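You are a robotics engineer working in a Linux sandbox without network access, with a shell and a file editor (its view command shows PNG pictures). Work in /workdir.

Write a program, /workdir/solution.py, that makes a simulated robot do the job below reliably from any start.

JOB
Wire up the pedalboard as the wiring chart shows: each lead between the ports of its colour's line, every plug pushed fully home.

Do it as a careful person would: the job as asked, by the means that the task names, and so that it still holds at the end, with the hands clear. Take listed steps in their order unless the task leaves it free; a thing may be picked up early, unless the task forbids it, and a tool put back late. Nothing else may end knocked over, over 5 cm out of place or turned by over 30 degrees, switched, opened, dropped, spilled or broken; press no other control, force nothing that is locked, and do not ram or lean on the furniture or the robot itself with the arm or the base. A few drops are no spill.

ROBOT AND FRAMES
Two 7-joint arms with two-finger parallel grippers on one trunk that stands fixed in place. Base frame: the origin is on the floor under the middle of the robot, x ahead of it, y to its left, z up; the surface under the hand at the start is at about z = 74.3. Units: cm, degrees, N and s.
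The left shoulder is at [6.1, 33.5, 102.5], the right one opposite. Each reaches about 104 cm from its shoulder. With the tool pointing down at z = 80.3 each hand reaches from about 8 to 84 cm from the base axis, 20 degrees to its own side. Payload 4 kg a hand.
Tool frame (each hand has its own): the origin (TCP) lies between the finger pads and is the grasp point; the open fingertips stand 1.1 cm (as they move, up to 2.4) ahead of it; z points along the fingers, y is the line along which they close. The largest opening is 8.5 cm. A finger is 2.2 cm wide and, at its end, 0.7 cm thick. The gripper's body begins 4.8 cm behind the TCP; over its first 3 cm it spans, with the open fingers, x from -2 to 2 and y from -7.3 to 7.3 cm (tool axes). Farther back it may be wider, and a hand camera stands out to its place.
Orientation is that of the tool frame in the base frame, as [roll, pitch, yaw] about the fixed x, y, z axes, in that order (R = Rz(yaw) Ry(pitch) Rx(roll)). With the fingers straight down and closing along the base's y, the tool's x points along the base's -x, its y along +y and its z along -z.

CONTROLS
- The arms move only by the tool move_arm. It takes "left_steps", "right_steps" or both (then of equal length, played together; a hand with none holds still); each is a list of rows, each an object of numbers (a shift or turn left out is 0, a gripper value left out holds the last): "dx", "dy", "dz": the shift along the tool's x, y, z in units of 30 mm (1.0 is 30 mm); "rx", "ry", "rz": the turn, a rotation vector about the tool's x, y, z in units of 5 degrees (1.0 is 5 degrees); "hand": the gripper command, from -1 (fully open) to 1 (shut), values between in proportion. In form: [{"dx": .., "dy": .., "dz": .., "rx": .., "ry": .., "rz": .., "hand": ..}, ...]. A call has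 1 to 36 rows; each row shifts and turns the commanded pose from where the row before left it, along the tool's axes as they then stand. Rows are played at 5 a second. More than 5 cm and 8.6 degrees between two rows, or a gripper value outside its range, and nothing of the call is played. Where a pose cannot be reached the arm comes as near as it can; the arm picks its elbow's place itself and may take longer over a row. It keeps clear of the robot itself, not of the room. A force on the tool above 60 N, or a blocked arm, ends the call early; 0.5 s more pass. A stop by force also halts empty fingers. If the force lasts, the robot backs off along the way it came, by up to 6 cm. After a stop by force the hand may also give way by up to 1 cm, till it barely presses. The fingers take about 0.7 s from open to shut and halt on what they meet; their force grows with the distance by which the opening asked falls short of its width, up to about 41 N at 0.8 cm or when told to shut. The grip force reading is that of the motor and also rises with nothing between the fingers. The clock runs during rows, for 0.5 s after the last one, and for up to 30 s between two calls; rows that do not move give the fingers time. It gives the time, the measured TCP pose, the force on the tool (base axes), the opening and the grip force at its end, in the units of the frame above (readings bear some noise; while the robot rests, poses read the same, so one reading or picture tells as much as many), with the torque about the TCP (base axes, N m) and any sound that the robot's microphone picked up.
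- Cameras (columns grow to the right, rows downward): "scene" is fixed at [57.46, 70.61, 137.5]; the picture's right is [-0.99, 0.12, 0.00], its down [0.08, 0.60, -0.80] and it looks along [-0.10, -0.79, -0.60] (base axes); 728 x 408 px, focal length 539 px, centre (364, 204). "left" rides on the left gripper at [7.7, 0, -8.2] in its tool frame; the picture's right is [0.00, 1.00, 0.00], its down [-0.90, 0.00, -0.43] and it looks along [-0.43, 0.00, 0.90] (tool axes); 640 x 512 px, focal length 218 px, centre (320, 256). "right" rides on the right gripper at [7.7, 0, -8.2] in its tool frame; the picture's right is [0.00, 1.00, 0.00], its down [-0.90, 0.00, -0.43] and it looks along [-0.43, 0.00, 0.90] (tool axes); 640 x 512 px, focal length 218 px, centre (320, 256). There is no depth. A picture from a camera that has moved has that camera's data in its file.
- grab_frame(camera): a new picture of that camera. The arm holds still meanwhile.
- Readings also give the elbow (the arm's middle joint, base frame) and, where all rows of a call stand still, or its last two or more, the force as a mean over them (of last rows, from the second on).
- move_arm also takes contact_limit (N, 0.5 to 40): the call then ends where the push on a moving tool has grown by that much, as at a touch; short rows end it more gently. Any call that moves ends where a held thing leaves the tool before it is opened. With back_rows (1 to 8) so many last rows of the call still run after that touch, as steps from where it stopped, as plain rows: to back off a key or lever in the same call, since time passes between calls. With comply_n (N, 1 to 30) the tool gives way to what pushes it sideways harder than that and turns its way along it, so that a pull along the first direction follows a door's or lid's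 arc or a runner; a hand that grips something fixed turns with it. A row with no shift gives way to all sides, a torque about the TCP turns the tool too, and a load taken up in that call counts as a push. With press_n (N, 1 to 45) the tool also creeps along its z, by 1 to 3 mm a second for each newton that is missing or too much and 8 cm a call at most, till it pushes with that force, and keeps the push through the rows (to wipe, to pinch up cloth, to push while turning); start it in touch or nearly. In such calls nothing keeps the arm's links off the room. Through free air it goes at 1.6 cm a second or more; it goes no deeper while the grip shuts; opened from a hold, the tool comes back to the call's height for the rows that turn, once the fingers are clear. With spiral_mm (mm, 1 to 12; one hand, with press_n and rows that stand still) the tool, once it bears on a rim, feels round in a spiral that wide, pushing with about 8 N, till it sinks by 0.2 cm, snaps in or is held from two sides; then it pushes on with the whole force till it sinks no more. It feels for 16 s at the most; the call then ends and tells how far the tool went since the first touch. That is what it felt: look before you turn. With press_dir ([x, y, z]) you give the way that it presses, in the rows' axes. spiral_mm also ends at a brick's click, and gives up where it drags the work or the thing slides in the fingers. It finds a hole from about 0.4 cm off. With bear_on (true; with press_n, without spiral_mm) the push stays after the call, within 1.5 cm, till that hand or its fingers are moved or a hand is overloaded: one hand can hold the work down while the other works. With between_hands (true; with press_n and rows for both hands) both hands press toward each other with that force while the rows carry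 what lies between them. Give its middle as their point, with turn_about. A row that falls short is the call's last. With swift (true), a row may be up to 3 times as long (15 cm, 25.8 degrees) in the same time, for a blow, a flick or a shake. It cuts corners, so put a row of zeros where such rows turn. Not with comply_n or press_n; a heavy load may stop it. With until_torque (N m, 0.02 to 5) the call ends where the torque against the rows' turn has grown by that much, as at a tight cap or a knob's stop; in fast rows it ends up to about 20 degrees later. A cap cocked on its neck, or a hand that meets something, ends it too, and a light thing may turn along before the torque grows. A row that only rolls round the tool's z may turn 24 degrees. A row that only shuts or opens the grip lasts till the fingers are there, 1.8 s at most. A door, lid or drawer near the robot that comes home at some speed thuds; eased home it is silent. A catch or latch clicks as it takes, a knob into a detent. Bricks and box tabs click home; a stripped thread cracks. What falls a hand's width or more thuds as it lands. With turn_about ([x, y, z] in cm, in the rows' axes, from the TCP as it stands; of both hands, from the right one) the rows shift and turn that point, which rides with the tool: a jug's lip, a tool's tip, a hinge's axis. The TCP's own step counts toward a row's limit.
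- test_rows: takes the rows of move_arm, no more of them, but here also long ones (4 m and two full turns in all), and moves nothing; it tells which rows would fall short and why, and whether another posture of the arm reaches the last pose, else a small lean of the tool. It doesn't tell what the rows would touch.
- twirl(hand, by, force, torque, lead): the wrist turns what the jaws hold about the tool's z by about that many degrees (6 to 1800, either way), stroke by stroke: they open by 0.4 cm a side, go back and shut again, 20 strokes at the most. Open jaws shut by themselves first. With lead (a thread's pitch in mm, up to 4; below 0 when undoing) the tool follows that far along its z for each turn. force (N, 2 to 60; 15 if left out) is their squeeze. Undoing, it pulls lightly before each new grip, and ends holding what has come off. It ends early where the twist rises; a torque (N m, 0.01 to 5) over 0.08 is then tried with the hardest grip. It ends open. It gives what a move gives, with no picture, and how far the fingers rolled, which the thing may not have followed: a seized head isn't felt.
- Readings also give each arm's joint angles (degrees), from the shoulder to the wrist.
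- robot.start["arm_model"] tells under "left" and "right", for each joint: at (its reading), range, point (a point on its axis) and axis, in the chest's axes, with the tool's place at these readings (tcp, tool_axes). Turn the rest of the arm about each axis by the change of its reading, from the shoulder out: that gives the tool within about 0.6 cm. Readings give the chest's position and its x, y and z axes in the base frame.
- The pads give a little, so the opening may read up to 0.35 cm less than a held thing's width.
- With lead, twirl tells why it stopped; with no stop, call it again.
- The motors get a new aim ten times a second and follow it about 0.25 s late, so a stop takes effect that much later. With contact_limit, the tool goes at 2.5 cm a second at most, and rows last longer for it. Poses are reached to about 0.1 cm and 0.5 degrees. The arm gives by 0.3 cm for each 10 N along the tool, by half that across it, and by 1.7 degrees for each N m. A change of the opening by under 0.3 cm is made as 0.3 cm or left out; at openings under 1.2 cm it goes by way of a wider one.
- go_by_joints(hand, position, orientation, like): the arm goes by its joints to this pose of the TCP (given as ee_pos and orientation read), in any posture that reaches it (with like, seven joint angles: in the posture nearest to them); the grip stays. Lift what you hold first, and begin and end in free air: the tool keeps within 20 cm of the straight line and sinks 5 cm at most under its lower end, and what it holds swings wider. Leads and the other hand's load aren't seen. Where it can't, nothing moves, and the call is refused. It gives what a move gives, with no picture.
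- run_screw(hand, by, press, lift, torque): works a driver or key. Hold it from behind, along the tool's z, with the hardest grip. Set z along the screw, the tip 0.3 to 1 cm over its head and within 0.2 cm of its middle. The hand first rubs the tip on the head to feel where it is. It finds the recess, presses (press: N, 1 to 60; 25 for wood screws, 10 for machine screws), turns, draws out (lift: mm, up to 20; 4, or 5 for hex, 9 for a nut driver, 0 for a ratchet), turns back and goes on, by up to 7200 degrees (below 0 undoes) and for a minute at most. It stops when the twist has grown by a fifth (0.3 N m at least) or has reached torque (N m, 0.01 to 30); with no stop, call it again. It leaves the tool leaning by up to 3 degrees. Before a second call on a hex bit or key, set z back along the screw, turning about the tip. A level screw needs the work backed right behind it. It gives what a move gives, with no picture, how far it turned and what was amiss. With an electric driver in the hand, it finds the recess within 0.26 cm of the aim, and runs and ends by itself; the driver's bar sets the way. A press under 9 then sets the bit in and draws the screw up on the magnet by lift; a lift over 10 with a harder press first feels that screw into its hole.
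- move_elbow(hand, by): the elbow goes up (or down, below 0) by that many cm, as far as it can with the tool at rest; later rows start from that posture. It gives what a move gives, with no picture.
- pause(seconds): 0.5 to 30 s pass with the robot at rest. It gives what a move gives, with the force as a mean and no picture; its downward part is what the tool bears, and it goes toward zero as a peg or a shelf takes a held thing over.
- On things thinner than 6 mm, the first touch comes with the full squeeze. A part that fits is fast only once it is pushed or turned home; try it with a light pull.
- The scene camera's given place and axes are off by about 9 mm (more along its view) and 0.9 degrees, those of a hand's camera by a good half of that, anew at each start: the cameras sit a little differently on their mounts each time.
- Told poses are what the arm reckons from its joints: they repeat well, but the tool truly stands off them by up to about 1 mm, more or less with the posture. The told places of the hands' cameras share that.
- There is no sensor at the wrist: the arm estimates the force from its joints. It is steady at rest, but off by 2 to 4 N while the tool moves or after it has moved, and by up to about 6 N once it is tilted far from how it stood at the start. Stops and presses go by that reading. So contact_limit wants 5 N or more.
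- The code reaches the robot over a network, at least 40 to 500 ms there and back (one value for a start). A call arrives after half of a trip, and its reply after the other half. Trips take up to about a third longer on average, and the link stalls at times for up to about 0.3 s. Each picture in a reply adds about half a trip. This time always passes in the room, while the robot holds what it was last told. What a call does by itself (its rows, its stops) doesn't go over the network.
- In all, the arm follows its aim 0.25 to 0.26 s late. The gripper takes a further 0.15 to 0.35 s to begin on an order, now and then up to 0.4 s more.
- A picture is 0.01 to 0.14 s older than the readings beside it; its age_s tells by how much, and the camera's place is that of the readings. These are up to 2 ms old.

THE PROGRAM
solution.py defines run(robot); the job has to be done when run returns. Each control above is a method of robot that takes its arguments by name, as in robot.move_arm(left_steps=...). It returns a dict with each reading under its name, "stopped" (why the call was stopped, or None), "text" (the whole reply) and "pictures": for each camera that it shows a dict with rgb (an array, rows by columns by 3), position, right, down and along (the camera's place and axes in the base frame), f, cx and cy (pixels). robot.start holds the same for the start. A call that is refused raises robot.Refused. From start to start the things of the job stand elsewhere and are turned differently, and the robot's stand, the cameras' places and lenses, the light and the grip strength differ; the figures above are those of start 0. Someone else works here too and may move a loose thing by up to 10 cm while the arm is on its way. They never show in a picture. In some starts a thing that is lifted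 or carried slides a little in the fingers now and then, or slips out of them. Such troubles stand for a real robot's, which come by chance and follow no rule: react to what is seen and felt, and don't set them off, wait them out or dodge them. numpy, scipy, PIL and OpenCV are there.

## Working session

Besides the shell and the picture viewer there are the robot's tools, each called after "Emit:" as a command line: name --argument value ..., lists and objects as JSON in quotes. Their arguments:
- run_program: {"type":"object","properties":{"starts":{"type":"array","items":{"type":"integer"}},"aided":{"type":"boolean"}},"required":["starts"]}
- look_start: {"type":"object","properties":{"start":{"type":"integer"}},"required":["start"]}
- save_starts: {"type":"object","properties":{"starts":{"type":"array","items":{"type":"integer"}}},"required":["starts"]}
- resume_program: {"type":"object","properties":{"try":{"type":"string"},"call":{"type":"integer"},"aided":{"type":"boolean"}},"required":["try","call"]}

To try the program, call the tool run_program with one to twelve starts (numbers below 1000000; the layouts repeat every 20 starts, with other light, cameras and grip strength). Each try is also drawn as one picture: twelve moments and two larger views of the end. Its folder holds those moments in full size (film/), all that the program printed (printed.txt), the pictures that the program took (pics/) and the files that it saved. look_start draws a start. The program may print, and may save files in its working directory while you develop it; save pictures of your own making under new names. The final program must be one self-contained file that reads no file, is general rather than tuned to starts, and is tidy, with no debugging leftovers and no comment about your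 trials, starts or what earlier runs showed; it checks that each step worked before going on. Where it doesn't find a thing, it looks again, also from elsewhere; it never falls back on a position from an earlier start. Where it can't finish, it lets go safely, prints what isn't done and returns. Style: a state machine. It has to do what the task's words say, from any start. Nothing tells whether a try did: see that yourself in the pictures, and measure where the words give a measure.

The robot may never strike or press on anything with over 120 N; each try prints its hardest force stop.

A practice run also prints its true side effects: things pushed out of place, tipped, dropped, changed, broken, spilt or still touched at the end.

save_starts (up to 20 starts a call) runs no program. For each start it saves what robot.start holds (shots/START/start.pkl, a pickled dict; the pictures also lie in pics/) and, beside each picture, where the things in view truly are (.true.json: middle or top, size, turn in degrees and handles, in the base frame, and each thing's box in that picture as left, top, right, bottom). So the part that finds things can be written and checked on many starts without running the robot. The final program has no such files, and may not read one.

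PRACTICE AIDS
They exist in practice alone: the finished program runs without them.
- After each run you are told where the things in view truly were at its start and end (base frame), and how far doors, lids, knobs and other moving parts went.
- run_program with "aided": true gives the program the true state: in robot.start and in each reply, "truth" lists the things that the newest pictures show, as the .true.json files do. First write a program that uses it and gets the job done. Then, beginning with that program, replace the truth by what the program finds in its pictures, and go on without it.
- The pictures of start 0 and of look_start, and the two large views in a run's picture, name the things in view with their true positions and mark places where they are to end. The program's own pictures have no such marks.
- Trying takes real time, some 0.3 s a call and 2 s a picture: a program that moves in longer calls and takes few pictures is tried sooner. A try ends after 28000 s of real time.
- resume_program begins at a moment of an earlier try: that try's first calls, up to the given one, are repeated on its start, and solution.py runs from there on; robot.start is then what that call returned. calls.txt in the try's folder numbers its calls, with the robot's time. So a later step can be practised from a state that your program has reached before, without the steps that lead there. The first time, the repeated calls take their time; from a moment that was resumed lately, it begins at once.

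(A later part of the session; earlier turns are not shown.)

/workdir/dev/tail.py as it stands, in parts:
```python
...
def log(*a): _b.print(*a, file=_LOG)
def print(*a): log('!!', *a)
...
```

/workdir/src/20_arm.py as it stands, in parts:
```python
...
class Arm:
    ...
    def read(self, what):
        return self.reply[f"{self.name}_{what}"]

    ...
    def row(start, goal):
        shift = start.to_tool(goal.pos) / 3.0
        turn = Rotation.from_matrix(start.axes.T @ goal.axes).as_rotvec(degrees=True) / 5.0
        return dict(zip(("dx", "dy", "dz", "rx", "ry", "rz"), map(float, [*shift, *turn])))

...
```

```bash
cd /workdir; cat src/30_board.py src/35_chart.py src/40_leads.py
```

```text
# ---------------------------------------------------------------- finding the board

def pedal_colours(hue, saturation):
    """Which pixels have the orange of the fuzz, and which the blue of the echo."""
    return (hue > 10) & (hue < 32) & (saturation > 0.62), (hue > 200) & (hue < 240) & (saturation > 0.4)


def rough_board(view):
    """Find the two pedals side by side, seen from above: how well they fit, and the board's frame."""
    xs, ys = np.arange(15.0, 100.0, 0.5), np.arange(-60.0, 60.0, 0.5)
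    points = flat_grid((SURFACE + PORT_HEIGHT + DEVICE_TOP) * UP, xs, ys)
    masks = np.float32(pedal_colours(*hue_and_saturation(view.sample(points))))
    offsets = flat_grid(np.zeros(3), *[np.arange(-20.0, 20.1, 0.5)] * 2)
    best = (0.0, None)
    for yaw in range(-45, 46, 2):
        local = Board(np.zeros(3), yaw).to_board(offsets)
        fits = []
        for mask, middle in zip(masks, (PORTS["FUZZ DC"], PORTS["ECHO DC"])):
            outside = np.maximum(np.abs(local[..., 0] - 4.0) - 5.0, np.abs(local[..., 1] - middle) - 5.9)
            top, rim = outside < 0, (outside > 0) & (outside < 4.0)
            fits.append(cv2.filter2D(mask, -1, np.float32(top / top.sum() - rim / rim.sum())))
        score = np.minimum(*fits) + 0.5 * np.maximum(*fits) * (np.minimum(*fits) > 0.3)
        if score.max() > best[0]:
            place = points[np.unravel_index(score.argmax(), score.shape)]
            best = (score.max(), Board(place - DEVICE_TOP * UP, float(yaw)))
    return best


def dark_spots(view, points, radius):
    """Where a plane grid of points has round dark spots of this radius."""
    cell = np.linalg.norm(points[0, 1] - points[0, 0])
    grey = cv2.GaussianBlur(view.sample(points).max(axis=2), (0, 0), 0.2 * radius / cell)
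    size = int(round(1.65 * radius / cell))
    rows, cols = np.mgrid[-size:size + 1, -size:size + 1]
    reach = np.hypot(rows, cols)
    around = cv2.erode(grey, (np.abs(reach - size + 0.5) < 0.7).astype(np.uint8))
    depth = (around - cv2.GaussianBlur(grey, (0, 0), 0.285 * radius / cell)) / (around + 15.0)
    places = np.argwhere((depth > 0.12) & (depth == ndimage.maximum_filter(depth, 2 * size + 1))).astype(float)
    for place in places:
        rim = around[int(place[0]), int(place[1])]
        for _ in range(3):
            patch = cv2.getRectSubPix(grey, reach.shape, (place[1], place[0]))
            weight = np.clip((rim - patch) / max(rim - patch.min(), 1.0) - 0.2, 1e-6, 0.45) * (reach < size - 1)
            place += np.array([(weight * rows).sum(), (weight * cols).sum()]) / weight.sum()
    return points[0, 0] + places @ (np.array([points[1, 0], points[0, 1]]) - points[0, 0])


def match_ports(view, board, span):
    """Shift the board by up to `span` till its row of ports lies on dark spots: port -> pixel."""
    face = grid(board.origin, UP, board.axes[:, 1], np.arange(-4.5, 4.5, 0.06), np.arange(-33.0, 30.0, 0.06))
    spots = view.project(dark_spots(view, face, 0.35))
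    if len(spots) < 4:
        return {}
    tree = cKDTree(spots)
    ys = np.array(list(PORTS.values()))
    best = np.zeros(4)
    for reach, count, limit in ((span, 15, 7.0), (span / 4.0, 9, 3.0)):
        steps = np.linspace(-reach, reach, count)
        tries = best + np.stack(np.meshgrid(steps[::2], steps, steps / 2.0, steps[::2] / 35.0), -1).reshape(-1, 4)
        x, y, z, slant = tries.T[:, :, None]
        local = np.stack([x + slant * ys, y + ys, z + 0.0 * ys], -1)
        miss, nearest = tree.query(view.project(board.to_base(local)), distance_upper_bound=limit)
        k = np.argmin((np.minimum(miss, limit) ** 2).sum(axis=1))
        best = tries[k]
    found = {name: spots[spot] for name, spot, off in zip(PORTS, nearest[k], miss[k]) if off < 2.5}
    return found if len(found) >= 4 else {}


def fit_board(board, sightings):
    """Fit the board's place and each camera's mount to sightings: (hand, view, port -> pixel)."""
    hands = list(SIDE)

    def unpack(p):
        return Board(board.origin + p[:3], board.yaw + p[3]), dict(zip(hands, p[4:16].reshape(2, 6)))

    def errors(p):
        trial, mounts = unpack(p)
        parts = [p[4:16] / 0.5, p[16:] / 0.04]
        for (hand, view, ports), wobble in zip(sightings, p[16:].reshape(-1, 3)):
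            points = trial.to_base([[0.0, PORTS[name], 0.0] for name in ports]) + wobble
            parts.append((view.remount(mounts[hand]).project(points) - list(ports.values())).ravel() / 0.35)
        return np.concatenate(parts)

    fit = least_squares(errors, np.zeros(16 + 3 * len(sightings)), loss="soft_l1", f_scale=1.5)
    return *unpack(fit.x), 0.35 * np.median(np.abs(errors(fit.x)[len(fit.x) - 4:]))


# ---------------------------------------------------------------- reading the chart

def chart_dots(view, board, up):
    """The chart's row of dots, one for each port from left to right, in a plane near the chart's own."""
    left = board.axes[:, 1]
    sheet = grid(board.to_base([29.0, 0.0, 12.5]), up, left, np.arange(-8.0, 20.0, 0.1), np.arange(-45.0, 35.0, 0.1))
    spots = dark_spots(view, sheet, 0.55)
    spots = spots[np.argsort(-spots @ left)]
    for first, last in combinations(spots, 2):
        length = np.linalg.norm(last - first)
        if not 24.0 < length < 50.0:
            continue
        along = (spots - first) @ (last - first) / length
        off = np.linalg.norm(np.cross(spots - first, last - first), axis=1) / length
        dots = spots[(off < 0.3) & (along > -0.1) & (along < length + 0.1)]
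        if len(dots) == len(PORTS):
            hue, saturation = hue_and_saturation(view.sample((dots[None, :-1] + dots[None, 1:]) / 2.0))
            orange, blue = pedal_colours(hue[0], saturation[0])
            if orange[2:4].all() and blue[5:7].all():
                return dots
    return None


def read_wiring(view, board):
    """Which line leaves which dot of the chart: colour -> its two ports.  None if that is not clear."""
    up = direction(board.yaw, 70.0)
    dots = chart_dots(view, board, up)
    if dots is None:
        return None
    along, scale = unit(dots[-1] - dots[0]), np.linalg.norm(dots[-1] - dots[0]) / 34.0
    strips = [grid(dot, -up, along, scale * np.linspace(2.4, 3.6, 9), scale * np.linspace(-1.2, 1.2, 25)) for dot in dots]
    marks = {colour: [view.sample(strip, view.mask(colour)).mean(axis=0).max() for strip in strips] for colour in HUES}
    plain = np.max(list(marks.values()), axis=0) < 0.3
    greys = [view.sample(strip).mean(axis=(0, 2)) for strip in strips]
    marks["white"] = plain * np.array([5.0 * np.ptp(grey) / grey.max() for grey in greys])    # by its dark outline
    wiring = {}
    for colour, mark in marks.items():
        third, *ends = np.argsort(mark)[-3:]
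        if mark[ends[0]] < max(0.3, 2.0 * mark[third]):
            return None
        wiring[colour] = tuple(list(PORTS)[end] for end in sorted(ends))
    return wiring if len({port for ports in wiring.values() for port in ports}) == 2 * len(wiring) else None


# ---------------------------------------------------------------- finding the plugs

@dataclass(frozen=True)
class Kind:
    """The measures of one kind of lead."""
    radius: float       # of a plug's body
    body: float         # its length
    pin: float
    cord: float         # radius
    length: float       # of the cord
    hold: float         # how far behind the body's front the pads' middle belongs


JACK = Kind(radius=0.65, body=3.7, pin=3.0, cord=0.28, length=33.0, hold=2.45)
BARREL = Kind(radius=0.55, body=2.65, pin=0.9, cord=0.19, length=40.0, hold=1.6)
BOOT = 0.95             # the black sleeve between body and cord


@dataclass(frozen=True)
class Plug:
    colour: str
    kind: Kind
    front: np.ndarray   # where the pin leaves the body
    axis: np.ndarray
    score: float = 0.0

    def point(self, behind):
        return self.front - np.multiply.outer(behind, self.axis)

    @property
    def middle(self):
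        return self.point(self.kind.body / 2.0)

    @property
    def grip(self):
        return self.point(self.kind.hold)

    @property
    def tail(self):
        return self.point(self.kind.body + BOOT)


def table_grey(view, board):
    points = board.to_base(flat_grid(-PORT_HEIGHT * UP, np.arange(-28.0, -4.0), np.arange(-28.0, 24.0)))
    return np.median(view.sample(points, np.float32(view.picture["rgb"]))[view.shows(points)], axis=0)


def outline_scores(view, plug, middles, axes, slack):
    """How well each pose of the plug lies on the edges in the picture, give or take `slack`:
    marks up to 1 for its sides, its front, its back, its boot and its filling."""
    kind, half = plug.kind, plug.kind.body / 2.0
    rays = middles - view.eye
    distance = np.linalg.norm(rays, axis=1, keepdims=True)
    across = np.cross(axes, rays / distance)
    sine = np.maximum(np.linalg.norm(across, axis=1, keepdims=True), 0.3)
    slant = (axes * rays).sum(axis=1, keepdims=True) / distance / sine
    pixel = distance / view.f
    wide = np.maximum(slack, 0.7 * pixel)
    long = np.minimum(wide / sine, 0.45)
    radius, end = kind.radius + 0.4 * pixel, half + 0.5 * pixel / sine      # blur makes the body look larger

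    def values(along, side, colour=plug.colour):
        along, side = np.broadcast_arrays(along, side)
        points = middles[:, None] + along[..., None] * axes[:, None] + side[..., None] * (across / sine)[:, None]
        return view.sample(points, view.mask(colour))

    def step(inner, outer):
        return np.clip(inner - outer, -0.3, 1.0).mean(axis=1)

    along, sign = np.tile(np.linspace(0.3 - half, half - 0.3, 5), 2), np.repeat([-1.0, 1.0], 5)
    sides = step(values(along, sign * (radius - wide)), values(along, sign * (radius + wide)))
    edge, side = end + 0.7 * kind.radius * np.abs(slant), np.array([-0.65, 0.65]) * kind.radius
    front = step(values(edge - long, side), values(edge + long, side))
    edge, side = -end + slant * np.where(slant > 0, 0.4, kind.radius), np.array([-0.15, 0.0, 0.15])
    back = step(values(edge + long, side), values(edge - long, side))
    edge = -half - BOOT + 0.25 * slant
    boot = step(values(edge - long, side / 2.0), values(edge + long, side / 2.0))
    boot = (boot + values(edge + 0.35, side / 2.0, "black").mean(axis=1)) / 2.0
    filling = np.clip(values(along, sign * 0.15 + 0.0 * wide) * 1.5 + 0.5 * (plug.colour == "white"), 0.0, 1.0)
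    return np.stack([sides, front, back, boot, filling.mean(axis=1)], axis=1)


OUTLINE_WEIGHTS = np.array([0.4, 0.12, 0.18, 0.2, 0.1])


def fit_plug(views, plug, spread, rounds=7, slack=0.3):
    """Move the plug onto its outline in the views.  `spread` gives the room to search in:
    along it, across it, in height (cm), in heading and in pitch (degrees)."""
    random = np.random.default_rng(0)
    frame = np.array([unit(plug.axis * [1, 1, 0]), unit(np.cross(UP, plug.axis)), UP])
    angles = np.array([heading_of(plug.axis), pitch_of(plug.axis)])

    def poses(tries):
        return plug.middle + tries[:, :3] @ frame, direction(*(angles + tries[:, 3:]).T).T

    mean, cover = np.zeros(5), np.diag(np.square(spread) + 1e-9)
    for _ in range(rounds):
        tries = mean + random.standard_normal((160, 5)) @ np.linalg.cholesky(cover).T
        tries[0] = mean
        scores = sum(outline_scores(view, plug, *poses(tries), slack) for view in views) @ OUTLINE_WEIGHTS
        best = tries[np.argsort(scores - 0.002 * len(views) * np.abs(angles[1] + tries[:, 4]))[-16:]]
        mean, cover, slack = best.mean(axis=0), 1.3 * np.cov(best.T) + 0.15 * cover, 0.7 * slack
    middle, axis = poses(mean[None])
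    marks = np.mean([outline_scores(view, plug, middle, axis, 0.18)[0] for view in views], axis=0)
    score = min(marks @ OUTLINE_WEIGHTS, 0.3 + 1.2 * marks[[0, 2, 3, 4]].min())
    return replace(plug, front=middle[0] + axis[0] * plug.kind.body / 2.0, axis=axis[0], score=float(score))


def slide_marks(view, plug, back, forth):
    """Shifts of the plug along its axis, and the marks of its outline at each."""
    shifts = np.arange(-back, forth, 0.02)
    middles, axes = plug.middle + np.outer(shifts, plug.axis), np.tile(plug.axis, (len(shifts), 1))
    return shifts, ndimage.gaussian_filter1d(outline_scores(view, plug, middles, axes, 0.12), 4.0, axis=0)


def protrusion_in(views, plug):
    """How far the plug stands out from where it would be when home; None if it is not in its port."""
    found = []
    for view in views:
        if view.shows(plug.point(np.array([1.0, plug.kind.body + BOOT + 1.0]))).all():
            shifts, marks = slide_marks(view, plug, plug.kind.pin, 0.5)
            marks = marks[:, [0, 2, 3, 4]]
            k = marks.sum(axis=1).argmax()
            if marks[k].min() > 0.4:
                found.append(-shifts[k])
    return float(np.median(found)) if found else None


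def plug_guesses(view, colour, kind, height, middle, size):
    """Likely poses of level plugs at this height, in a rectangle of the table."""
    cell = 0.15
    points = flat_grid([*middle[:2], height], *[np.arange(-half, half, cell) for half in size])
    mask = cv2.GaussianBlur(np.clip(view.sample(points, view.cords(colour)), 0.0, 1.0), (0, 0), 0.8)
    reach = np.hypot(*np.mgrid[-9:10, -9:10]) * cell
    core = cv2.erode(mask, (reach < 0.65 * kind.radius).astype(np.uint8))
    thick = cv2.GaussianBlur(core, (0, 0), 2.5) - ndimage.uniform_filter(mask, 35)
    peaks = (thick > 0.06) & (thick == ndimage.maximum_filter(thick, 9)) & view.shows(points)
    places = points[peaks][np.argsort(-thick[peaks])[:25]]
    axes = np.repeat(direction(np.arange(0.0, 360.0, 10.0), np.zeros(36)).T, 9, axis=0)
    shifts = np.tile(np.linspace(-1.2, 1.2, 9), 36)[:, None] * axes
    guesses = []
    for place in places:
        plug = Plug(colour, kind, place, axes[0])
        scores = outline_scores(view, plug, place + shifts, axes, 0.3) @ OUTLINE_WEIGHTS
        k = scores.argmax()
        if scores[k] > 0.4:
            guesses.append(Plug(colour, kind, place + shifts[k] + axes[k] * kind.body / 2.0, axes[k], scores[k]))
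    return guesses


def raise_guess(views, guess, eye):
    """Move a guess toward the eye that made it, and tilt it, till the views agree on it."""
    lifts, pitches = [part.ravel() for part in np.meshgrid(np.arange(0.0, 6.0, 0.2), np.arange(-24.0, 25.0, 12.0))]
    middles = guess.middle + np.outer(lifts / (eye[2] - guess.middle[2]), eye - guess.middle)
    axes = direction(heading_of(guess.axis) + 0.0 * pitches, pitches).T
    scores = np.mean([outline_scores(view, guess, middles, axes, 0.3) for view in views], axis=0) @ OUTLINE_WEIGHTS
    k = np.argmax(scores - 0.01 * lifts - 0.001 * np.abs(pitches))
    return replace(guess, front=middles[k] + axes[k] * guess.kind.body / 2.0, axis=axes[k])


def find_plugs(views, colour, kind, table, middle, size):
    """The plugs of one colour that the views agree on, best first."""
    level, found = table + kind.radius, []
    for first in views:
        for guess in plug_guesses(first, colour, kind, level, middle, size):
            seen = [view for view in views if view.shows(guess.point(np.array([0.0, kind.body + BOOT]))).all()]
            if len(seen) > 1:
                guess = raise_guess(seen, guess, first.eye)
            if seen and all(np.linalg.norm(guess.middle - other.middle) > 0.5 or other.score < 0.7 for other in found):
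                depth = float(len(seen) > 1)
                found.append(fit_plug(seen, guess, [0.25, 0.15, 0.2 * depth, 5.0, 6.0 * depth]))
    plugs = []
    for plug in sorted(found, key=lambda plug: -plug.score):
        if all(np.linalg.norm(plug.middle - other.middle) > 1.0 for other in plugs):
            plugs.append(plug)
    return plugs


def trace_cord(view, colour, start, heading, length):
    """Follow a cord over the table from a point on it: its course in steps of 1 cm."""
    image = cv2.GaussianBlur(np.clip(view.cords(colour), 0.0, 1.0), (0, 0), 1.0)
    turns = np.array([-24.0, -12.0, -5.0, 0.0, 5.0, 12.0, 24.0])
    paths = (start + np.outer([-0.3, 0.0, 0.3], direction(heading + 90.0)))[:, None]
    headings, scores, best = np.full(3, heading), np.zeros(3), (0.0, paths[1])
    for _ in range(int(length)):
        parent = np.repeat(np.arange(len(paths)), len(turns))
        turn = np.tile(turns, len(paths))
        headings = headings[parent] + turn
        steps = direction(headings, 0.0 * headings).T
        points = paths[parent, -1][:, None] + np.array([0.5, 1.0])[:, None] * steps[:, None]
        scores = scores[parent] + view.sample(points, image).mean(axis=1) - 0.25 - (turn / 60.0) ** 2
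        order = np.argsort(-scores)
        cells = np.round(np.column_stack([points[order, 1, :2] / 0.15, headings[order] / 8.0]))
        keep = order[np.sort(np.unique(cells, axis=0, return_index=True)[1])[:80]]
        paths = np.concatenate([paths[parent[keep]], points[keep, 1:]], axis=1)
        headings, scores = headings[keep], scores[keep]
        if scores[0] > best[0]:
            best = (scores[0], paths[0])
    return best[1]


def cord_piece(plug, course, behind):
    """A place on the plug's cord, described like a plug so that it can be taken like one."""
    kind = replace(plug.kind, radius=plug.kind.cord, body=0.0, pin=0.0, hold=0.0)
    return Plug(plug.colour, kind, course[behind], unit(course[behind - 2] - course[behind + 2]))


def fit_cord(views, piece):
    """Move a piece of cord sideways, up and round till it lies on the cord in every view."""
    side, lift, turn = [part.ravel() for part in np.meshgrid(
        np.arange(-1.5, 1.5, 0.05), np.arange(0.0, 2.5, 0.15), np.arange(-24.0, 25.0, 6.0))]
    middles = piece.front + np.outer(side, unit(np.cross(UP, piece.axis))) + np.outer(lift, UP)
    axes = direction(heading_of(piece.axis) + turn, 0.0 * turn).T
    points = middles[:, None] + np.linspace(-1.3, 1.3, 7)[:, None] * axes[:, None]
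    images = [cv2.GaussianBlur(np.clip(view.cords(piece.colour), 0.0, 1.0), (0, 0), 1.5) for view in views]
    scores = np.mean([view.sample(points, image).mean(axis=1) for view, image in zip(views, images)], axis=0)
    k = np.argmax(scores - 0.03 * lift - 0.02 * np.abs(side))
    return replace(piece, front=middles[k], axis=axes[k], score=float(scores[k]))
```

```bash
cd /workdir; cat src/50_plan.py src/55_planner.py; ls runs | tail -20; ls dev
```

```text
# ---------------------------------------------------------------- room for the hand

FINGERTIP = 2.39        # ahead of the TCP while the fingers are nearly shut

# What stands on the pedalboard, in its frame: x from, x to, y from, y to, top.
SOLIDS = [(-1.2, 11.0, -31.0, 26.4, -1.9), (0.0, 10.0, -12.8, 24.0, 2.4), (1.9, 10.0, -12.8, 12.9, 4.0),
          (0.0, 10.0, -28.6, -15.2, 7.5), (2.0, 10.0, -28.6, -15.2, 9.8)]


def hand_outline(gap):
    """Points on the outside of the gripper and its camera, in the tool frame."""
    half = gap / 2.0
    heights = np.arange(0.0, 12.1, 0.35)
    widths = np.interp(heights, [0.0, 0.7, 3.8, 4.6, 9.2, 12.0],
                       [half + 0.7, half + 1.3, half + 1.3, half + 3.1, 6.25 + 0.19 * gap, 4.0])
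    depths = np.interp(heights, [0.0, 5.0, 7.2], [1.1, 1.2, 2.0])
    points = [(x * depth, y * width, height) for height, width, depth in zip(heights, widths, depths)
              for x in (-1, 1) for y in (-1, -0.5, 0, 0.5, 1)]
    points += [(x, y, 10.8) for x in (-5.5, -3.5, 6.5, 8.5, 10.0) for y in (-2.0, 2.0)]
    return np.array(points) * [1.0, 1.0, -1.0] + [0.0, 0.0, FINGERTIP]


def clearance(pose, gap, board, seated=()):
    """The distance between the hand and the pedalboard with the plugs that sit in it."""
    boxes = np.array(SOLIDS + [(-5.0, 0.0, PORTS[port] - 0.7, PORTS[port] + 0.7, 0.7) for port in seated])
    x, y, z = board.to_board(pose.to_base(hand_outline(gap))).T[:, :, None]
    outside = np.stack([np.maximum(boxes[:, 0] - x, x - boxes[:, 1]),
                        np.maximum(boxes[:, 2] - y, y - boxes[:, 3]), z - boxes[:, 4]])
    return (np.linalg.norm(np.maximum(outside, 0.0), axis=0) + np.minimum(outside.max(axis=0), 0.0)).min()


def occupied(views, points, colours):
    """Which of a grid of points lie on a lead in every view that shows them."""
    shown = [view.shows(points) for view in views]
    taken = np.zeros(points.shape[:-1], bool)
    for colour in colours:
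        hits = [(view.sample(points, view.cords(colour)) > 0.45) | ~seen for view, seen in zip(views, shown)]
        taken |= np.all(hits, axis=0)
    return taken & np.any(shown, axis=0)


@dataclass(frozen=True)
class Grasp:
    """A way to take a plug or a piece of cord: the hand, its pose at the bottom, its opening."""
    arm: Arm
    plug: Plug
    pose: Pose
    gap: float
    shallow: bool       # the fingertips stay off the table, so that they pass over a thin cord

    def held(self, pose=None):
        """The plug in the tool frame, once the fingers have shut at the pose."""
        pose = pose or self.pose
        forward = -np.sign(self.plug.axis @ pose.axes[:, 0])
        return replace(self.plug, front=pose.to_tool(self.plug.front) * [1.0, 0.0, 1.0],
                       axis=np.array([-forward, 0.0, 0.0]))

    def crowding(self, views, table):
        """The area (cm2) of other cords where the fingers come down."""
        plug, heading, cell = self.plug, self.pose.heading, 0.1
        sideways = np.arange(-self.gap / 2.0 - 0.6, self.gap / 2.0 + 0.61, cell)
        bottom = np.array([*plug.grip[:2], max(plug.grip[2] - plug.kind.radius - 0.7, table)])
        floor = grid(bottom, direction(heading), direction(heading + 90.0), np.arange(-1.2, 1.21, cell), sideways)
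        taken = np.zeros(floor.shape[:2], bool)
        for height in (0.25, 0.7, 1.3, 2.0, 3.0, 4.0)[2 if self.shallow else 0:]:
            taken |= occupied(views, floor + height * UP, [other for other in COLOURS if other != plug.colour])
            if height < 1.0:
                taken |= occupied(views, floor + height * UP, [plug.colour]) & (abs(sideways) > plug.kind.radius + 0.6)
        return taken.sum() * cell ** 2


def grasp_from_above(arm, plug, gap, turn, roll, shallow):
    """`turn` is 0 with the camera over the cord and 180 with it over the pin.
    The fingers go as deep as the table under the plug lets them."""
    pose = Pose(plug.grip, arm.unwrap(heading_of(plug.axis) + turn), pitch_of(plug.axis) * (-1 if turn else 1), roll)
    past = (plug.kind.radius - (gap / 2.0 + 0.7) * abs(np.sin(np.radians(roll)))) / np.cos(np.radians(roll))
    return Grasp(arm, plug, pose.shifted((past - FINGERTIP - 0.3 * shallow) * pose.axes[:, 2]), gap, shallow)


def holding_pose(held, front, axis, roll=0.0):
    """The tool pose that puts the held plug's front and axis there."""
    axes = Pose(front, heading_of(axis) + (0.0 if held.axis[0] < 0 else 180.0), 0.0, roll).axes
    axes = Rotation.align_vectors([axis], [axes @ held.axis])[0].as_matrix() @ axes
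    return Pose.of(front - axes @ held.front, axes)


def plugging_roll(arm, held, board, port, seated):
    """The least roll with which this hand can push the held plug into the port, or None."""
    for roll in (0.0, 8.0, -8.0, 15.0, -15.0, 22.0, -22.0):
        pose = holding_pose(held, board.port(port), board.axes[:, 0], roll)
        if arm.slack(pose) > 1.0 and clearance(pose, 2.0 * held.kind.radius + 0.7, board, seated) > 0.2:
            return roll
    return None


# Parts of the table, in the pedalboard's frame: x from, x to, y from, y to.
TABLE_AREA = (-34.5, -1.2, -50.0, 28.2)
WORK_AREA = (-29.0, -7.5, -33.0, 24.0)      # where plugs are laid down
LOOP_DEPTH = 19.0       # how far a lead that is plugged in at both ends stands out from the devices


def inside(area, points):
    """How far inside the area the points of the pedalboard's frame lie; below 0 they are outside."""
    x, y = points[..., 0], points[..., 1]
    return np.minimum.reduce([x - area[0], area[1] - x, y - area[2], area[3] - y])


class Room:
    """How much room to spare a plug of one colour would have at each place of the table."""
    CELL = 0.25

    def __init__(self, views, board, colour, loops):
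        """`loops` are the pairs of ports of the leads that are or will be in the way."""
        self.board = board
        self.corner = np.array([-45.0, -50.0])
        local = flat_grid([*self.corner, -PORT_HEIGHT], np.arange(0.0, 50.0, self.CELL), np.arange(0.0, 95.0, self.CELL))
        x, y = local[..., 0], local[..., 1]
        others = [other for other in COLOURS if other != colour]
        taken = np.any([occupied(views, board.to_base(local) + height * UP, others)
                        for height in (0.25, 0.7, 1.3, 2.0, 3.0)], axis=0)
        near, far, right, left = WORK_AREA
        taken &= (x > near - 3.0) & (x < -2.0) & (y > right - 1.5) & (y < left + 3.0)
        for ports in loops:
            taken |= (x > 2.0 - LOOP_DEPTH) & (y < PORTS[ports[0]]) & (y > PORTS[ports[1]])
        self.spare = np.minimum(ndimage.distance_transform_edt(~taken) * self.CELL - 2.2, inside(WORK_AREA, local))

    def at(self, points):
        cells = (self.board.to_board(points)[..., :2] - self.corner) / self.CELL
        return ndimage.map_coordinates(self.spare, np.moveaxis(cells, -1, 0), order=1, mode="nearest")

    def spots(self, spacing=1.5):
        near, far, right, left = WORK_AREA
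        local = flat_grid(-PORT_HEIGHT * UP, np.arange(near, far, spacing), np.arange(right, left, spacing))
        return self.board.to_base(local.reshape(-1, 3))


def dragged(plug, piece, behind, shifts):
    """Where the plug's grip ends up if its cord is taken `behind` cm from it and shifted, and whether
    that can be told: a short, stiff length of cord steers the plug, a long one only pulls it."""
    start = plug.grip
    span = np.linalg.norm((start - piece.front)[:2])
    along = shifts @ piece.axis
    sideways = shifts - np.outer(along, piece.axis)
    size = np.linalg.norm(sideways, axis=1)
    lag = np.minimum(size, min((behind + 2.0) ** 3 / 250.0, 0.7 * (behind + 2.0)))
    steered = start + shifts - sideways * (lag / np.maximum(size, 0.01))[:, None]
    steered -= np.outer(0.6 * lag ** 2 / (behind + 2.0), piece.axis)
    to_plug = (start - piece.front - shifts) * [1.0, 1.0, 0.0]
    distance = np.linalg.norm(to_plug, axis=1)
    pulled = start - np.maximum(distance - span, 0.0)[:, None] * (plug.axis + to_plug / distance[:, None]) / 2.0
    if behind < 9.0:
        return steered, along < 10.0 - behind
    return pulled, distance > span


def shoved(plug, length, start, ends):
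    """Where the plug's grip ends up if a point `length` cm along its cord goes from `start` to one of `ends`."""
    to_ends = (ends - plug.tail) * [1.0, 1.0, 0.0]
    spans = np.linalg.norm(to_ends, axis=1)
    pushed = 0.8 * np.maximum(np.linalg.norm(start - plug.tail) - spans, 0.0)
    pulled = np.maximum(spans - length, 0.0) / np.maximum(spans, 0.01)
    return plug.grip + np.outer(pushed, plug.axis) + pulled[:, None] * to_ends


def distance_to_lines(point, starts, ends):
    spans = (ends - starts)[..., :2]
    offsets = (point - starts)[..., :2]
    shares = np.clip((offsets * spans).sum(axis=-1) / np.maximum((spans ** 2).sum(axis=-1), 0.01), 0.0, 1.0)
    return np.linalg.norm(offsets - shares[..., None] * spans, axis=-1)


# ---------------------------------------------------------------- what is known, and what to do next

TRUSTED = 0.62          # least score of a plug that is really there
MOST_ROLL = {"plug": 0.0, "relay": 24.0, "tug": 8.0}    # of the hand, to keep clear of the devices when it takes hold


@dataclass(frozen=True)
class Plan:
    """Take a plug or its cord, and either plug it in or lay it down at `target`."""
    action: str
    grasp: Grasp
    port: str           # where the plug belongs
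    target: Pose = None


class Scene:
    """What is known of the pedalboard and the leads."""

    def __init__(self, board, wiring):
        self.board = board
        self.wiring = dict(sorted(wiring.items(), key=lambda lead: PORTS[lead[1][0]]))    # from right to left
        self.seated = set()             # the ports that have their plug
        self.views, self.loose = [], []

    def kind(self, colour):
        return BARREL if any(port.endswith("DC") for port in self.wiring[colour]) else JACK

    def free_ports(self, colour):
        return [port for port in self.wiring[colour] if port not in self.seated]

    def plug_in(self, port):
        """The plug that belongs in the port, as it lies when it is home."""
        colour = next(colour for colour, ports in self.wiring.items() if port in ports)
        return Plug(colour, self.kind(colour), self.board.port(port), self.board.axes[:, 0])

    def seated_plugs(self, colour):
        return [self.plug_in(port) for port in self.wiring[colour] if port in self.seated]

    def loose_plugs(self, colour, but=None):
        return [plug for plug in self.loose if plug.colour == colour and plug is not but]

    def missing(self, colour):
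        return len(self.free_ports(colour)) - len(self.loose_plugs(colour))

    def find(self, views, colour, middle, size):
        """The loose plugs of a colour in a rectangle of the table, best first."""
        def is_seated(plug):
            return any(np.linalg.norm(view.project(plug.middle) - view.project(other.middle)) < 0.05 * view.f
                       for view in views for other in self.seated_plugs(colour))

        return [plug for plug in find_plugs(views, colour, self.kind(colour), self.board.table, middle, size)
                if plug.score > TRUSTED and self.board.to_board(plug.middle)[0] < 0.0 and not is_seated(plug)]

    def add_plugs(self, views):
        for colour in filter(self.missing, self.wiring):
            for plug in self.find(views, colour, self.board.to_base([-18.0, -6.0, 0.0]), (21.0, 44.0)):
                if self.missing(colour) and all(np.linalg.norm(plug.middle - other.middle) > 1.5
                                                for other in self.loose_plugs(colour)):
                    self.loose.append(self.settled(plug, views) if self.lift(plug) < 1.0 else plug)

    def course(self, plug):
        """The way that the plug's cord takes over the table, in steps of 1 cm."""
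        view = min(self.views, key=lambda view: np.linalg.norm(view.eye - plug.tail) + 50.0 * ~view.shows(plug.tail))
        back, tail = view.on_plane(view.project([plug.middle, plug.tail]), (self.board.table + plug.kind.cord) * UP, UP)
        return trace_cord(view, plug.colour, tail, heading_of(tail - back), plug.kind.length + 3.0)

    def add_stand_ins(self):
        """A plug that cannot be seen is taken to be where the cord from its partner is lost from sight."""
        for colour in filter(self.missing, self.wiring):
            for partner in (self.loose_plugs(colour) + self.seated_plugs(colour))[:1]:
                course = self.course(partner)
                course = course[inside(TABLE_AREA, self.board.to_board(course)) > 0.0]
                if len(course) > 8:
                    axis = unit(course[-1] - course[-4])
                    self.loose.append(Plug(colour, partner.kind, course[-1] + (partner.kind.body + BOOT) * axis, axis))

    def lift(self, plug):
        """How much higher the plug is than if it lay on the table."""
        return plug.middle[2] - plug.kind.radius - self.board.table

    def settled(self, plug, views):
        """The plug, moved along the line of sight till it lies flat on the table."""
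        ray = np.mean([view.eye for view in views], axis=0) - plug.middle
        axis = direction(heading_of(plug.axis))
        return replace(plug, front=plug.middle - ray * self.lift(plug) / ray[2] + axis * plug.kind.body / 2.0, axis=axis)

    def port_for(self, plug):
        """The left plug of a lead belongs in its left port."""
        ports = self.free_ports(plug.colour)
        marks = [other.middle for other in self.loose_plugs(plug.colour, but=plug)] or list(map(self.board.port, ports))
        return ports[0] if (plug.middle - np.mean(marks, axis=0)) @ self.board.axes[:, 1] > 0 else ports[-1]

    def leash(self, colour, points):
        """The distances from the boot of the lead's plug that is already home; 0 if there is none."""
        return sum((np.linalg.norm(points - plug.tail, axis=-1) for plug in self.seated_plugs(colour)[:1]),
                   np.zeros(len(points)))

    def room_for(self, colour):
        """The leads that go in before this one will take up room, too."""
        earlier = list(self.wiring)[:list(self.wiring).index(colour)]
        loops = [ports for other, ports in self.wiring.items() if other in earlier or not self.free_ports(other)]
        return Room(self.views, self.board, colour, loops)


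class Planner:
    """Chooses the next move: plug a plug in, relay it to a better place, or tug it free by its cord."""

    def __init__(self, scene, arms):
        self.scene, self.board, self.arms = scene, scene.board, arms
        self.busy = None                # the arm that is at work
        self.tried = Counter()          # how often each action has been chosen for each port
        self.misses = []                # the plans that went wrong
        self.patience = 1.0             # grows when nothing can be planned, and allows bolder moves

    def next_plan(self, busy):
        """Leads go in from right to left and right plug first, so that no loop comes to lie on a loose plug.
        Before that, plugs that lie too near the devices are drawn away from them."""
        scene, self.busy = self.scene, busy
        wishes = []
        for plug in scene.loose:
            port, x = scene.port_for(plug), self.board.to_board(plug.grip)[0]
            rank = 10.0 * list(scene.wiring).index(plug.colour) + 7.0 * (port != scene.free_ports(plug.colour)[-1])
            early = -50.0 - x if x > -7.0 and (x > -4.0 or not self.grasps("plug", plug)) else rank
            for order, action, make in ((rank, "plug", self.plug_in), (early + 3.0, "relay", self.relay),
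                                        (early + 5.0, "tug", self.tug)):
                if action == "tug" or plug.score > TRUSTED:
                    wishes.append((order + 1.5 * self.tried[action, port], make, plug))
        plans = (make(plug) for _, make, plug in sorted(wishes, key=lambda wish: wish[0]))
        plan = next(filter(None, plans), None)
        if plan:
            self.tried[plan.action, plan.port] += 1
        return plan

    def try_harder(self):
        self.misses.clear()
        self.patience *= 2.0

    def misses_near(self, action, plug):
        return [plan.grasp.arm for plan in self.misses
                if plan.action == action and np.linalg.norm((plan.grasp.plug.grip - plug.grip)[:2]) < 1.5]

    def grasps(self, action, plug, views=None, arm=None):
        """The ways to take a plug or a piece of cord for which there is room.  With `arm`, the views are
        this arm's close ones, and smaller margins will do."""
        width, missed = 2.0 * plug.kind.radius, self.misses_near(action, plug)
        slack, space, crowd = (0.3, 0.15, 0.15) if arm else (1.5, 0.35, 0.2 if action == "tug" else 0.7)
        if len(missed) > 1 or inside(TABLE_AREA, self.board.to_board(plug.grip)) < 0.0:
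            return []
        narrow = max(width + 0.6, 1.25)
        ways = [(width + 1.1, 0.0, False), *product([narrow], np.arange(0.0, MOST_ROLL[action] + 1.0, 4.0), [False])]
        for gap, roll, shallow in ways + [(narrow, 0.0, True)] * (action == "relay"):
            options = [grasp_from_above(hand, plug, gap, turn, side_roll, shallow)
                       for hand, turn, side_roll in product([arm] if arm else self.arms, (0.0, 180.0), {roll, -roll})]
            options = [grasp for grasp in options if grasp.arm.slack(grasp.pose) > slack and -45.0 < grasp.pose.lean < 25.0
                       and clearance(grasp.pose, gap, self.board, self.scene.seated) > space]
            if options and (not views or options[0].crowding(views, self.board.table) < crowd * self.patience):
                return [grasp for grasp in options if grasp.arm not in missed] or options
        return []

    def awkwardness(self, grasp):
        return (0.15 * max(6.0 - grasp.arm.slack(grasp.pose), 0.0) + 0.3 * (grasp.held().axis[0] > 0)
                + 0.3 * (grasp.arm is not self.busy))

    def effort(self, grasp, port):
        """How hard it is to bring the plug to its port in this grasp; infinite if it cannot be done."""
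        held = grasp.held()
        roll = plugging_roll(grasp.arm, held, self.board, port, self.scene.seated)
        end = holding_pose(held, self.board.port(port), self.board.axes[:, 0])
        swing = abs(grasp.arm.unwrap(end.heading) - grasp.pose.heading)
        if roll is None or swing > 215.0:
            return np.inf
        return self.awkwardness(grasp) + abs(roll) / 10.0 + swing / 90.0 + 1.2 * (held.axis[0] > 0)

    def upset(self, plug, behind, start, ends):
        """The harm done at the lead's other end if its cord goes from `start`, `behind` cm from the plug, to `ends`."""
        harm = np.zeros(len(ends))
        for partner in self.scene.loose_plugs(plug.colour, but=plug):
            places = shoved(partner, plug.kind.length - behind, start, ends)
            before, after = (np.minimum(inside(WORK_AREA, self.board.to_board(p)), 0.0) for p in (partner.grip, places))
            harm += 0.05 * np.linalg.norm(places - partner.grip, axis=1) + np.maximum(before - after, 0.0)
        return harm + np.where(self.scene.leash(plug.colour, ends) > plug.kind.length - behind - 3.0, np.inf, 0.0)

    def plug_in(self, plug):
        port = self.scene.port_for(plug)
        options = [(self.effort(grasp, port), grasp) for grasp in self.grasps("plug", plug, self.scene.views)]
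        effort, grasp = min(options, key=lambda option: option[0], default=(np.inf, None))
        return Plan("plug", grasp, port) if np.isfinite(effort) else None

    def relay(self, plug):
        """Lay the plug where the other hand, or another grip, can go on with it."""
        grasps = sorted(self.grasps("relay", plug, self.scene.views), key=self.awkwardness)
        room, port = self.scene.room_for(plug.colour), self.scene.port_for(plug)
        spots = room.spots()
        distances = np.linalg.norm(spots - plug.grip, axis=1)
        costs = 0.1 * distances - np.minimum(room.at(spots), 1.5) + self.upset(plug, 0.0, plug.tail, spots)
        costs[(room.at(spots) < 0.0) | (distances < 2.5)] = np.inf
        for spot in spots[np.argsort(costs)[:min(np.isfinite(costs).sum(), 100)]]:
            for turn, grasp in product((0.0, 30.0, -30.0, 60.0, -60.0, 90.0, -90.0), grasps):
                axis = direction(heading_of(plug.axis) + turn)
                laid = replace(plug, front=spot + plug.kind.hold * axis + plug.kind.radius * UP, axis=axis)
                target = Pose(spot + FINGERTIP * UP, grasp.pose.heading + turn)
                if abs(grasp.arm.unwrap(target.heading) - target.heading) < 1.0 and grasp.arm.slack(target) > 1.0 \
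                        and room.at(np.array([laid.point(-plug.kind.pin), laid.tail])).min() > -1.5 \
                        and any(np.isfinite(self.effort(other, port)) for other in self.grasps("plug", laid)):
                    return Plan("relay", grasp, port, target)
        return None

    def tug_costs(self, plug, course, behind, shifts, room):
        """How bad each shift of the cord is, if it is taken at this point of its course."""
        scene, start = self.scene, course[behind]
        targets, lengths = start + shifts, np.linalg.norm(shifts, axis=1)
        ends, sure = dragged(plug, cord_piece(plug, course, behind), behind, shifts)
        costs = 0.1 * behind + 0.1 * lengths + self.upset(plug, behind, start, targets)
        costs -= np.minimum(room.at(ends), 1.2) + 0.3 * np.minimum(room.at(targets), 0.0)
        for other in scene.loose:
            if other.colour != plug.colour:
                passing = np.minimum(distance_to_lines(other.grip, targets, ends),
                                     distance_to_lines(other.grip, targets, course[:behind + 12][-1]))
                costs += 0.7 * np.maximum(3.0 - passing, 0.0)
        for port in scene.seated:
            for out in (6.0, 9.0, 12.0):
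                strand = self.board.port(port) - out * self.board.axes[:, 0]
                costs += 0.5 * (distance_to_lines(strand, start, targets) < 2.0)
        allowed = sure & (lengths > 2.0) & (inside(WORK_AREA, self.board.to_board(targets)) > -3.0)
        return np.where(allowed, costs, np.inf)

    def tug(self, plug):
        """Take the cord near a plug that the fingers cannot get at, and draw the plug to a free spot."""
        room, course = self.scene.room_for(plug.colour), self.scene.course(plug)
        shifts = flat_grid(np.zeros(3), *[np.arange(-16.0, 16.1, 1.0)] * 2).reshape(-1, 3)
        shifts = shifts[np.linalg.norm(shifts, axis=1) < 8.1 * self.patience]
        best = (np.inf, None)
        for behind in range(3, len(course) - 4):
            piece, costs = cord_piece(plug, course, behind), self.tug_costs(plug, course, behind, shifts, room)
            if costs.min() >= best[0]:
                continue
            for grasp in self.grasps("tug", piece, self.scene.views):
                extra = 0.15 * abs(grasp.pose.roll) + self.awkwardness(grasp)
                for k in np.argsort(costs)[:30]:
                    target = grasp.pose.shifted(shifts[k])
                    if costs[k] + extra < best[0] and grasp.arm.slack(target) > 1.0 \
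                            and clearance(target, 2.4, self.board, self.scene.seated) > 0.3:
                        best = (costs[k] + extra, Plan("tug", grasp, self.scene.port_for(plug), target))
        return best[1]
015_start16
015_start2
015_start7
016_start1
016_start10
016_start3
016_start6
016_start8
016_start9
017_start112
017_start215
017_start317
017_start418
017_start519
017_start614
018_start1015
018_start2006
018_start3003
018_start4002
019_start1015
a1.py
a10.py
a11.py
a12.py
a13.py
a14.py
a15.py
a16.py
a17.py
a18.py
a2.py
a3.py
a4.py
a5.py
a6.py
a7.py
a8.py
a9.py
base.py
c.sh
crop.py
e1.py
e2.py
e3.py
ed.py
lib.py
mk.sh
o.py
plan.py
pr.sh
res.py
s.sh
show.py
sv.py
tail.py
util.py
why.py
```

```bash
cd /workdir; cat > dev/a19.py <<'EOF'
# how far the partner moved when the first plug of a lead was plugged in
import sys,glob,re,numpy as np
def loose(l):
    out=[]
    for p in l.split('loose',1)[1].split('|'):
        m=re.search(r'(\w)\[([^\]]*)\] h(\S+) p(\S+) s(\S+)',p)
        if m: out.append((m[1],np.array(m[2].split(),float),float(m[3]),float(m[5])))
    return out
for pat in sys.argv[1:]:
  for r in sorted(glob.glob('/workdir/runs/'+pat)):
    f=glob.glob(r+'/**/log.txt',recursive=True)
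    if not f: continue
    L=open(f[0]).read().split('\n'); last=None; plan=None; row=[]
    for l in L:
        if l.startswith('  loose'):
            cur=loose(l)
            if plan and last:
                c,pos,port=plan
                b=[p for p in last if p[0]==c]; a=[p for p in cur if p[0]==c]
                if len(b)==2 and len(a)==1:
                    q=max(b,key=lambda p:np.linalg.norm(p[1]-pos))
                    d=a[0][1]-q[1]
                    row.append('%s(%.0f,%.0f)>%s far(%.0f,%.0f)%+.0f,%+.0f%s'%(c,pos[0],pos[1],port[:6],q[1][0],q[1][1],d[0],d[1],'?' if a[0][3]==0 else ''))
            last=cur; plan=None
        m=re.match(r'  PLAN plug \w+ (\w)\[([^\]]*)\].*-> ([A-Z]+ \w+)',l)
        if m: plan=(m[1],np.array(m[2].split(),float),m[3])
    print(r[-13:],' | '.join(row))
EOF
python dev/a19.py '01[5-8]*'
```

```text
s/015_start16 g(-9,-12)>AMP IN far(-10,23)-4,-14 | y(-21,-23)>ECHO I far(-21,16)+1,+5 | w(-9,-24)>ECHO D far(-11,17)+0,+1 | r(-17,-28)>FUZZ D far(-17,16)+1,+9
ns/015_start2 g(-20,-19)>AMP IN far(-11,19)-4,-8 | y(-29,-21)>ECHO I far(-26,17)+1,+5 | w(-6,18)>POWER  far(-23,-23)+2,+5 | r(-17,-32)>FUZZ D far(-20,9)-1,+2
ns/015_start7 g(-16,-26)>AMP IN far(-16,12)-1,-2 | y(-21,-20)>ECHO I far(-25,18)+1,+4 | w(-16,-23)>ECHO D far(-14,21)-0,-1 | r(-10,-32)>FUZZ D far(-8,11)-0,+3
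ns/016_start1 g(-14,-20)>AMP IN far(-13,19)-2,-8 | y(-23,-19)>ECHO I far(-27,19)+1,+4 | w(-10,-29)>ECHO D far(-10,14)-0,+2 | r(-16,-30)>FUZZ D far(-18,15)-0,+7
s/016_start10 g(-12,-16)>AMP IN far(-14,22)-1,-11 | y(-24,-18)>ECHO I far(-24,21)+1,+3 | w(-8,-26)>ECHO D far(-6,19)-0,-1 | r(-18,-29)>FUZZ D far(-16,16)+0,+8
ns/016_start3 g(-13,16)>ECHO O far(-7,-21)+0,+0 | y(-24,-20)>ECHO I far(-22,18)+1,+4 | w(-9,-25)>ECHO D far(-10,19)+0,+0 | r(-19,-19)>FUZZ D far(-17,25)+1,+3
ns/016_start6 g(-14,17)>ECHO O far(-9,-18)+0,+0 | y(-26,-17)>ECHO I far(-29,21)+1,+1 | w(-12,-22)>ECHO D far(-10,22)-0,-1 | r(-21,-25)>FUZZ D far(-23,20)-1,+10?
ns/016_start8 g(-12,-19)>AMP IN far(-12,20)-2,-8 | y(-25,-23)>ECHO I far(-23,15)+1,+6 | w(-9,-26)>ECHO D far(-8,19)+1,+1 | r(-16,-24)>FUZZ D far(-17,21)-0,+0
ns/016_start9 g(-12,-24)>AMP IN far(-14,14)-1,-4 | y(-26,-28)>ECHO I far(-22,10)+1,+8 | w(-8,-30)>ECHO D far(-11,14)+0,+3 | r(-19,-23)>FUZZ D far(-24,22)-0,+6
/017_start112 g(-12,-24)>AMP IN far(-14,15)-1,-3 | y(-22,-21)>ECHO I far(-25,18)+1,+4 | w(-10,-23)>ECHO D far(-11,22)+0,-1 | r(-17,-21)>FUZZ D far(-19,23)-0,+1
/017_start215 g(-13,-17)>AMP IN far(-13,21)-1,-10 | y(-28,-27)>ECHO I far(-21,10)+1,+7 | w(-9,-30)>ECHO D far(-16,13)-1,-0 | r(-22,-19)>FUZZ D far(-22,24)+1,+3
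/017_start317 g(-14,-26)>AMP IN far(-13,12)-0,+0 | y(-28,-27)>ECHO I far(-26,11)+1,+8 | w(-9,-24)>ECHO D far(-8,20)+0,-4 | r(-18,-25)>FUZZ D far(-20,15)-0,-1
/017_start418 g(-11,-22)>AMP IN far(-13,17)-2,-6 | y(-27,-29)>ECHO I far(-26,10)+0,+9 | w(-10,-29)>ECHO D far(-7,16)+1,+2 | r(-15,-29)>FUZZ D far(-21,15)-0,+8
/017_start519 g(-11,-19)>AMP IN far(-11,19)-3,-8 | y(-24,-23)>ECHO I far(-24,16)+1,+6 | w(-8,-26)>ECHO D far(-6,19)+0,-0 | r(-21,-22)>FUZZ D far(-14,22)+0,+2
/017_start614 g(-12,-21)>AMP IN far(-11,18)-2,-6 | y(-22,-21)>ECHO I far(-25,17)+1,+5 | w(-9,-27)>ECHO D far(-8,17)+0,+1 | r(-16,-23)>FUZZ D far(-14,21)-1,-0
018_start1015 g(-13,-17)>AMP IN far(-13,21)-1,-10 | y(-28,-27)>ECHO I far(-21,10)+1,+7 | w(-9,-30)>ECHO D far(-16,13)-1,+2 | r(-21,-22)>FUZZ D far(-21,22)-0,+8?
018_start2006 g(-10,-20)>AMP IN far(-17,18)-3,-7 | y(-25,-17)>ECHO I far(-29,21)+1,+1 | w(-11,-23)>ECHO D far(-10,20)-0,-5 | r(-21,-24)>FUZZ D far(-23,20)+0,+10?
018_start3003 g(-12,-25)>AMP IN far(-11,14)-2,-4 | y(-24,-20)>ECHO I far(-22,18)+1,+4 | w(-9,-30)>ECHO D far(-9,14)+0,+2 | r(-19,-19)>FUZZ D far(-17,25)+1,+3
018_start4002 g(-11,-17)>AMP IN far(-11,21)-3,-10 | y(-29,-21)>ECHO I far(-26,17)+1,+5 | w(-9,-25)>ECHO D far(-7,17)-0,+1 | r(-15,-29)>FUZZ D far(-16,16)-1,+4
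```

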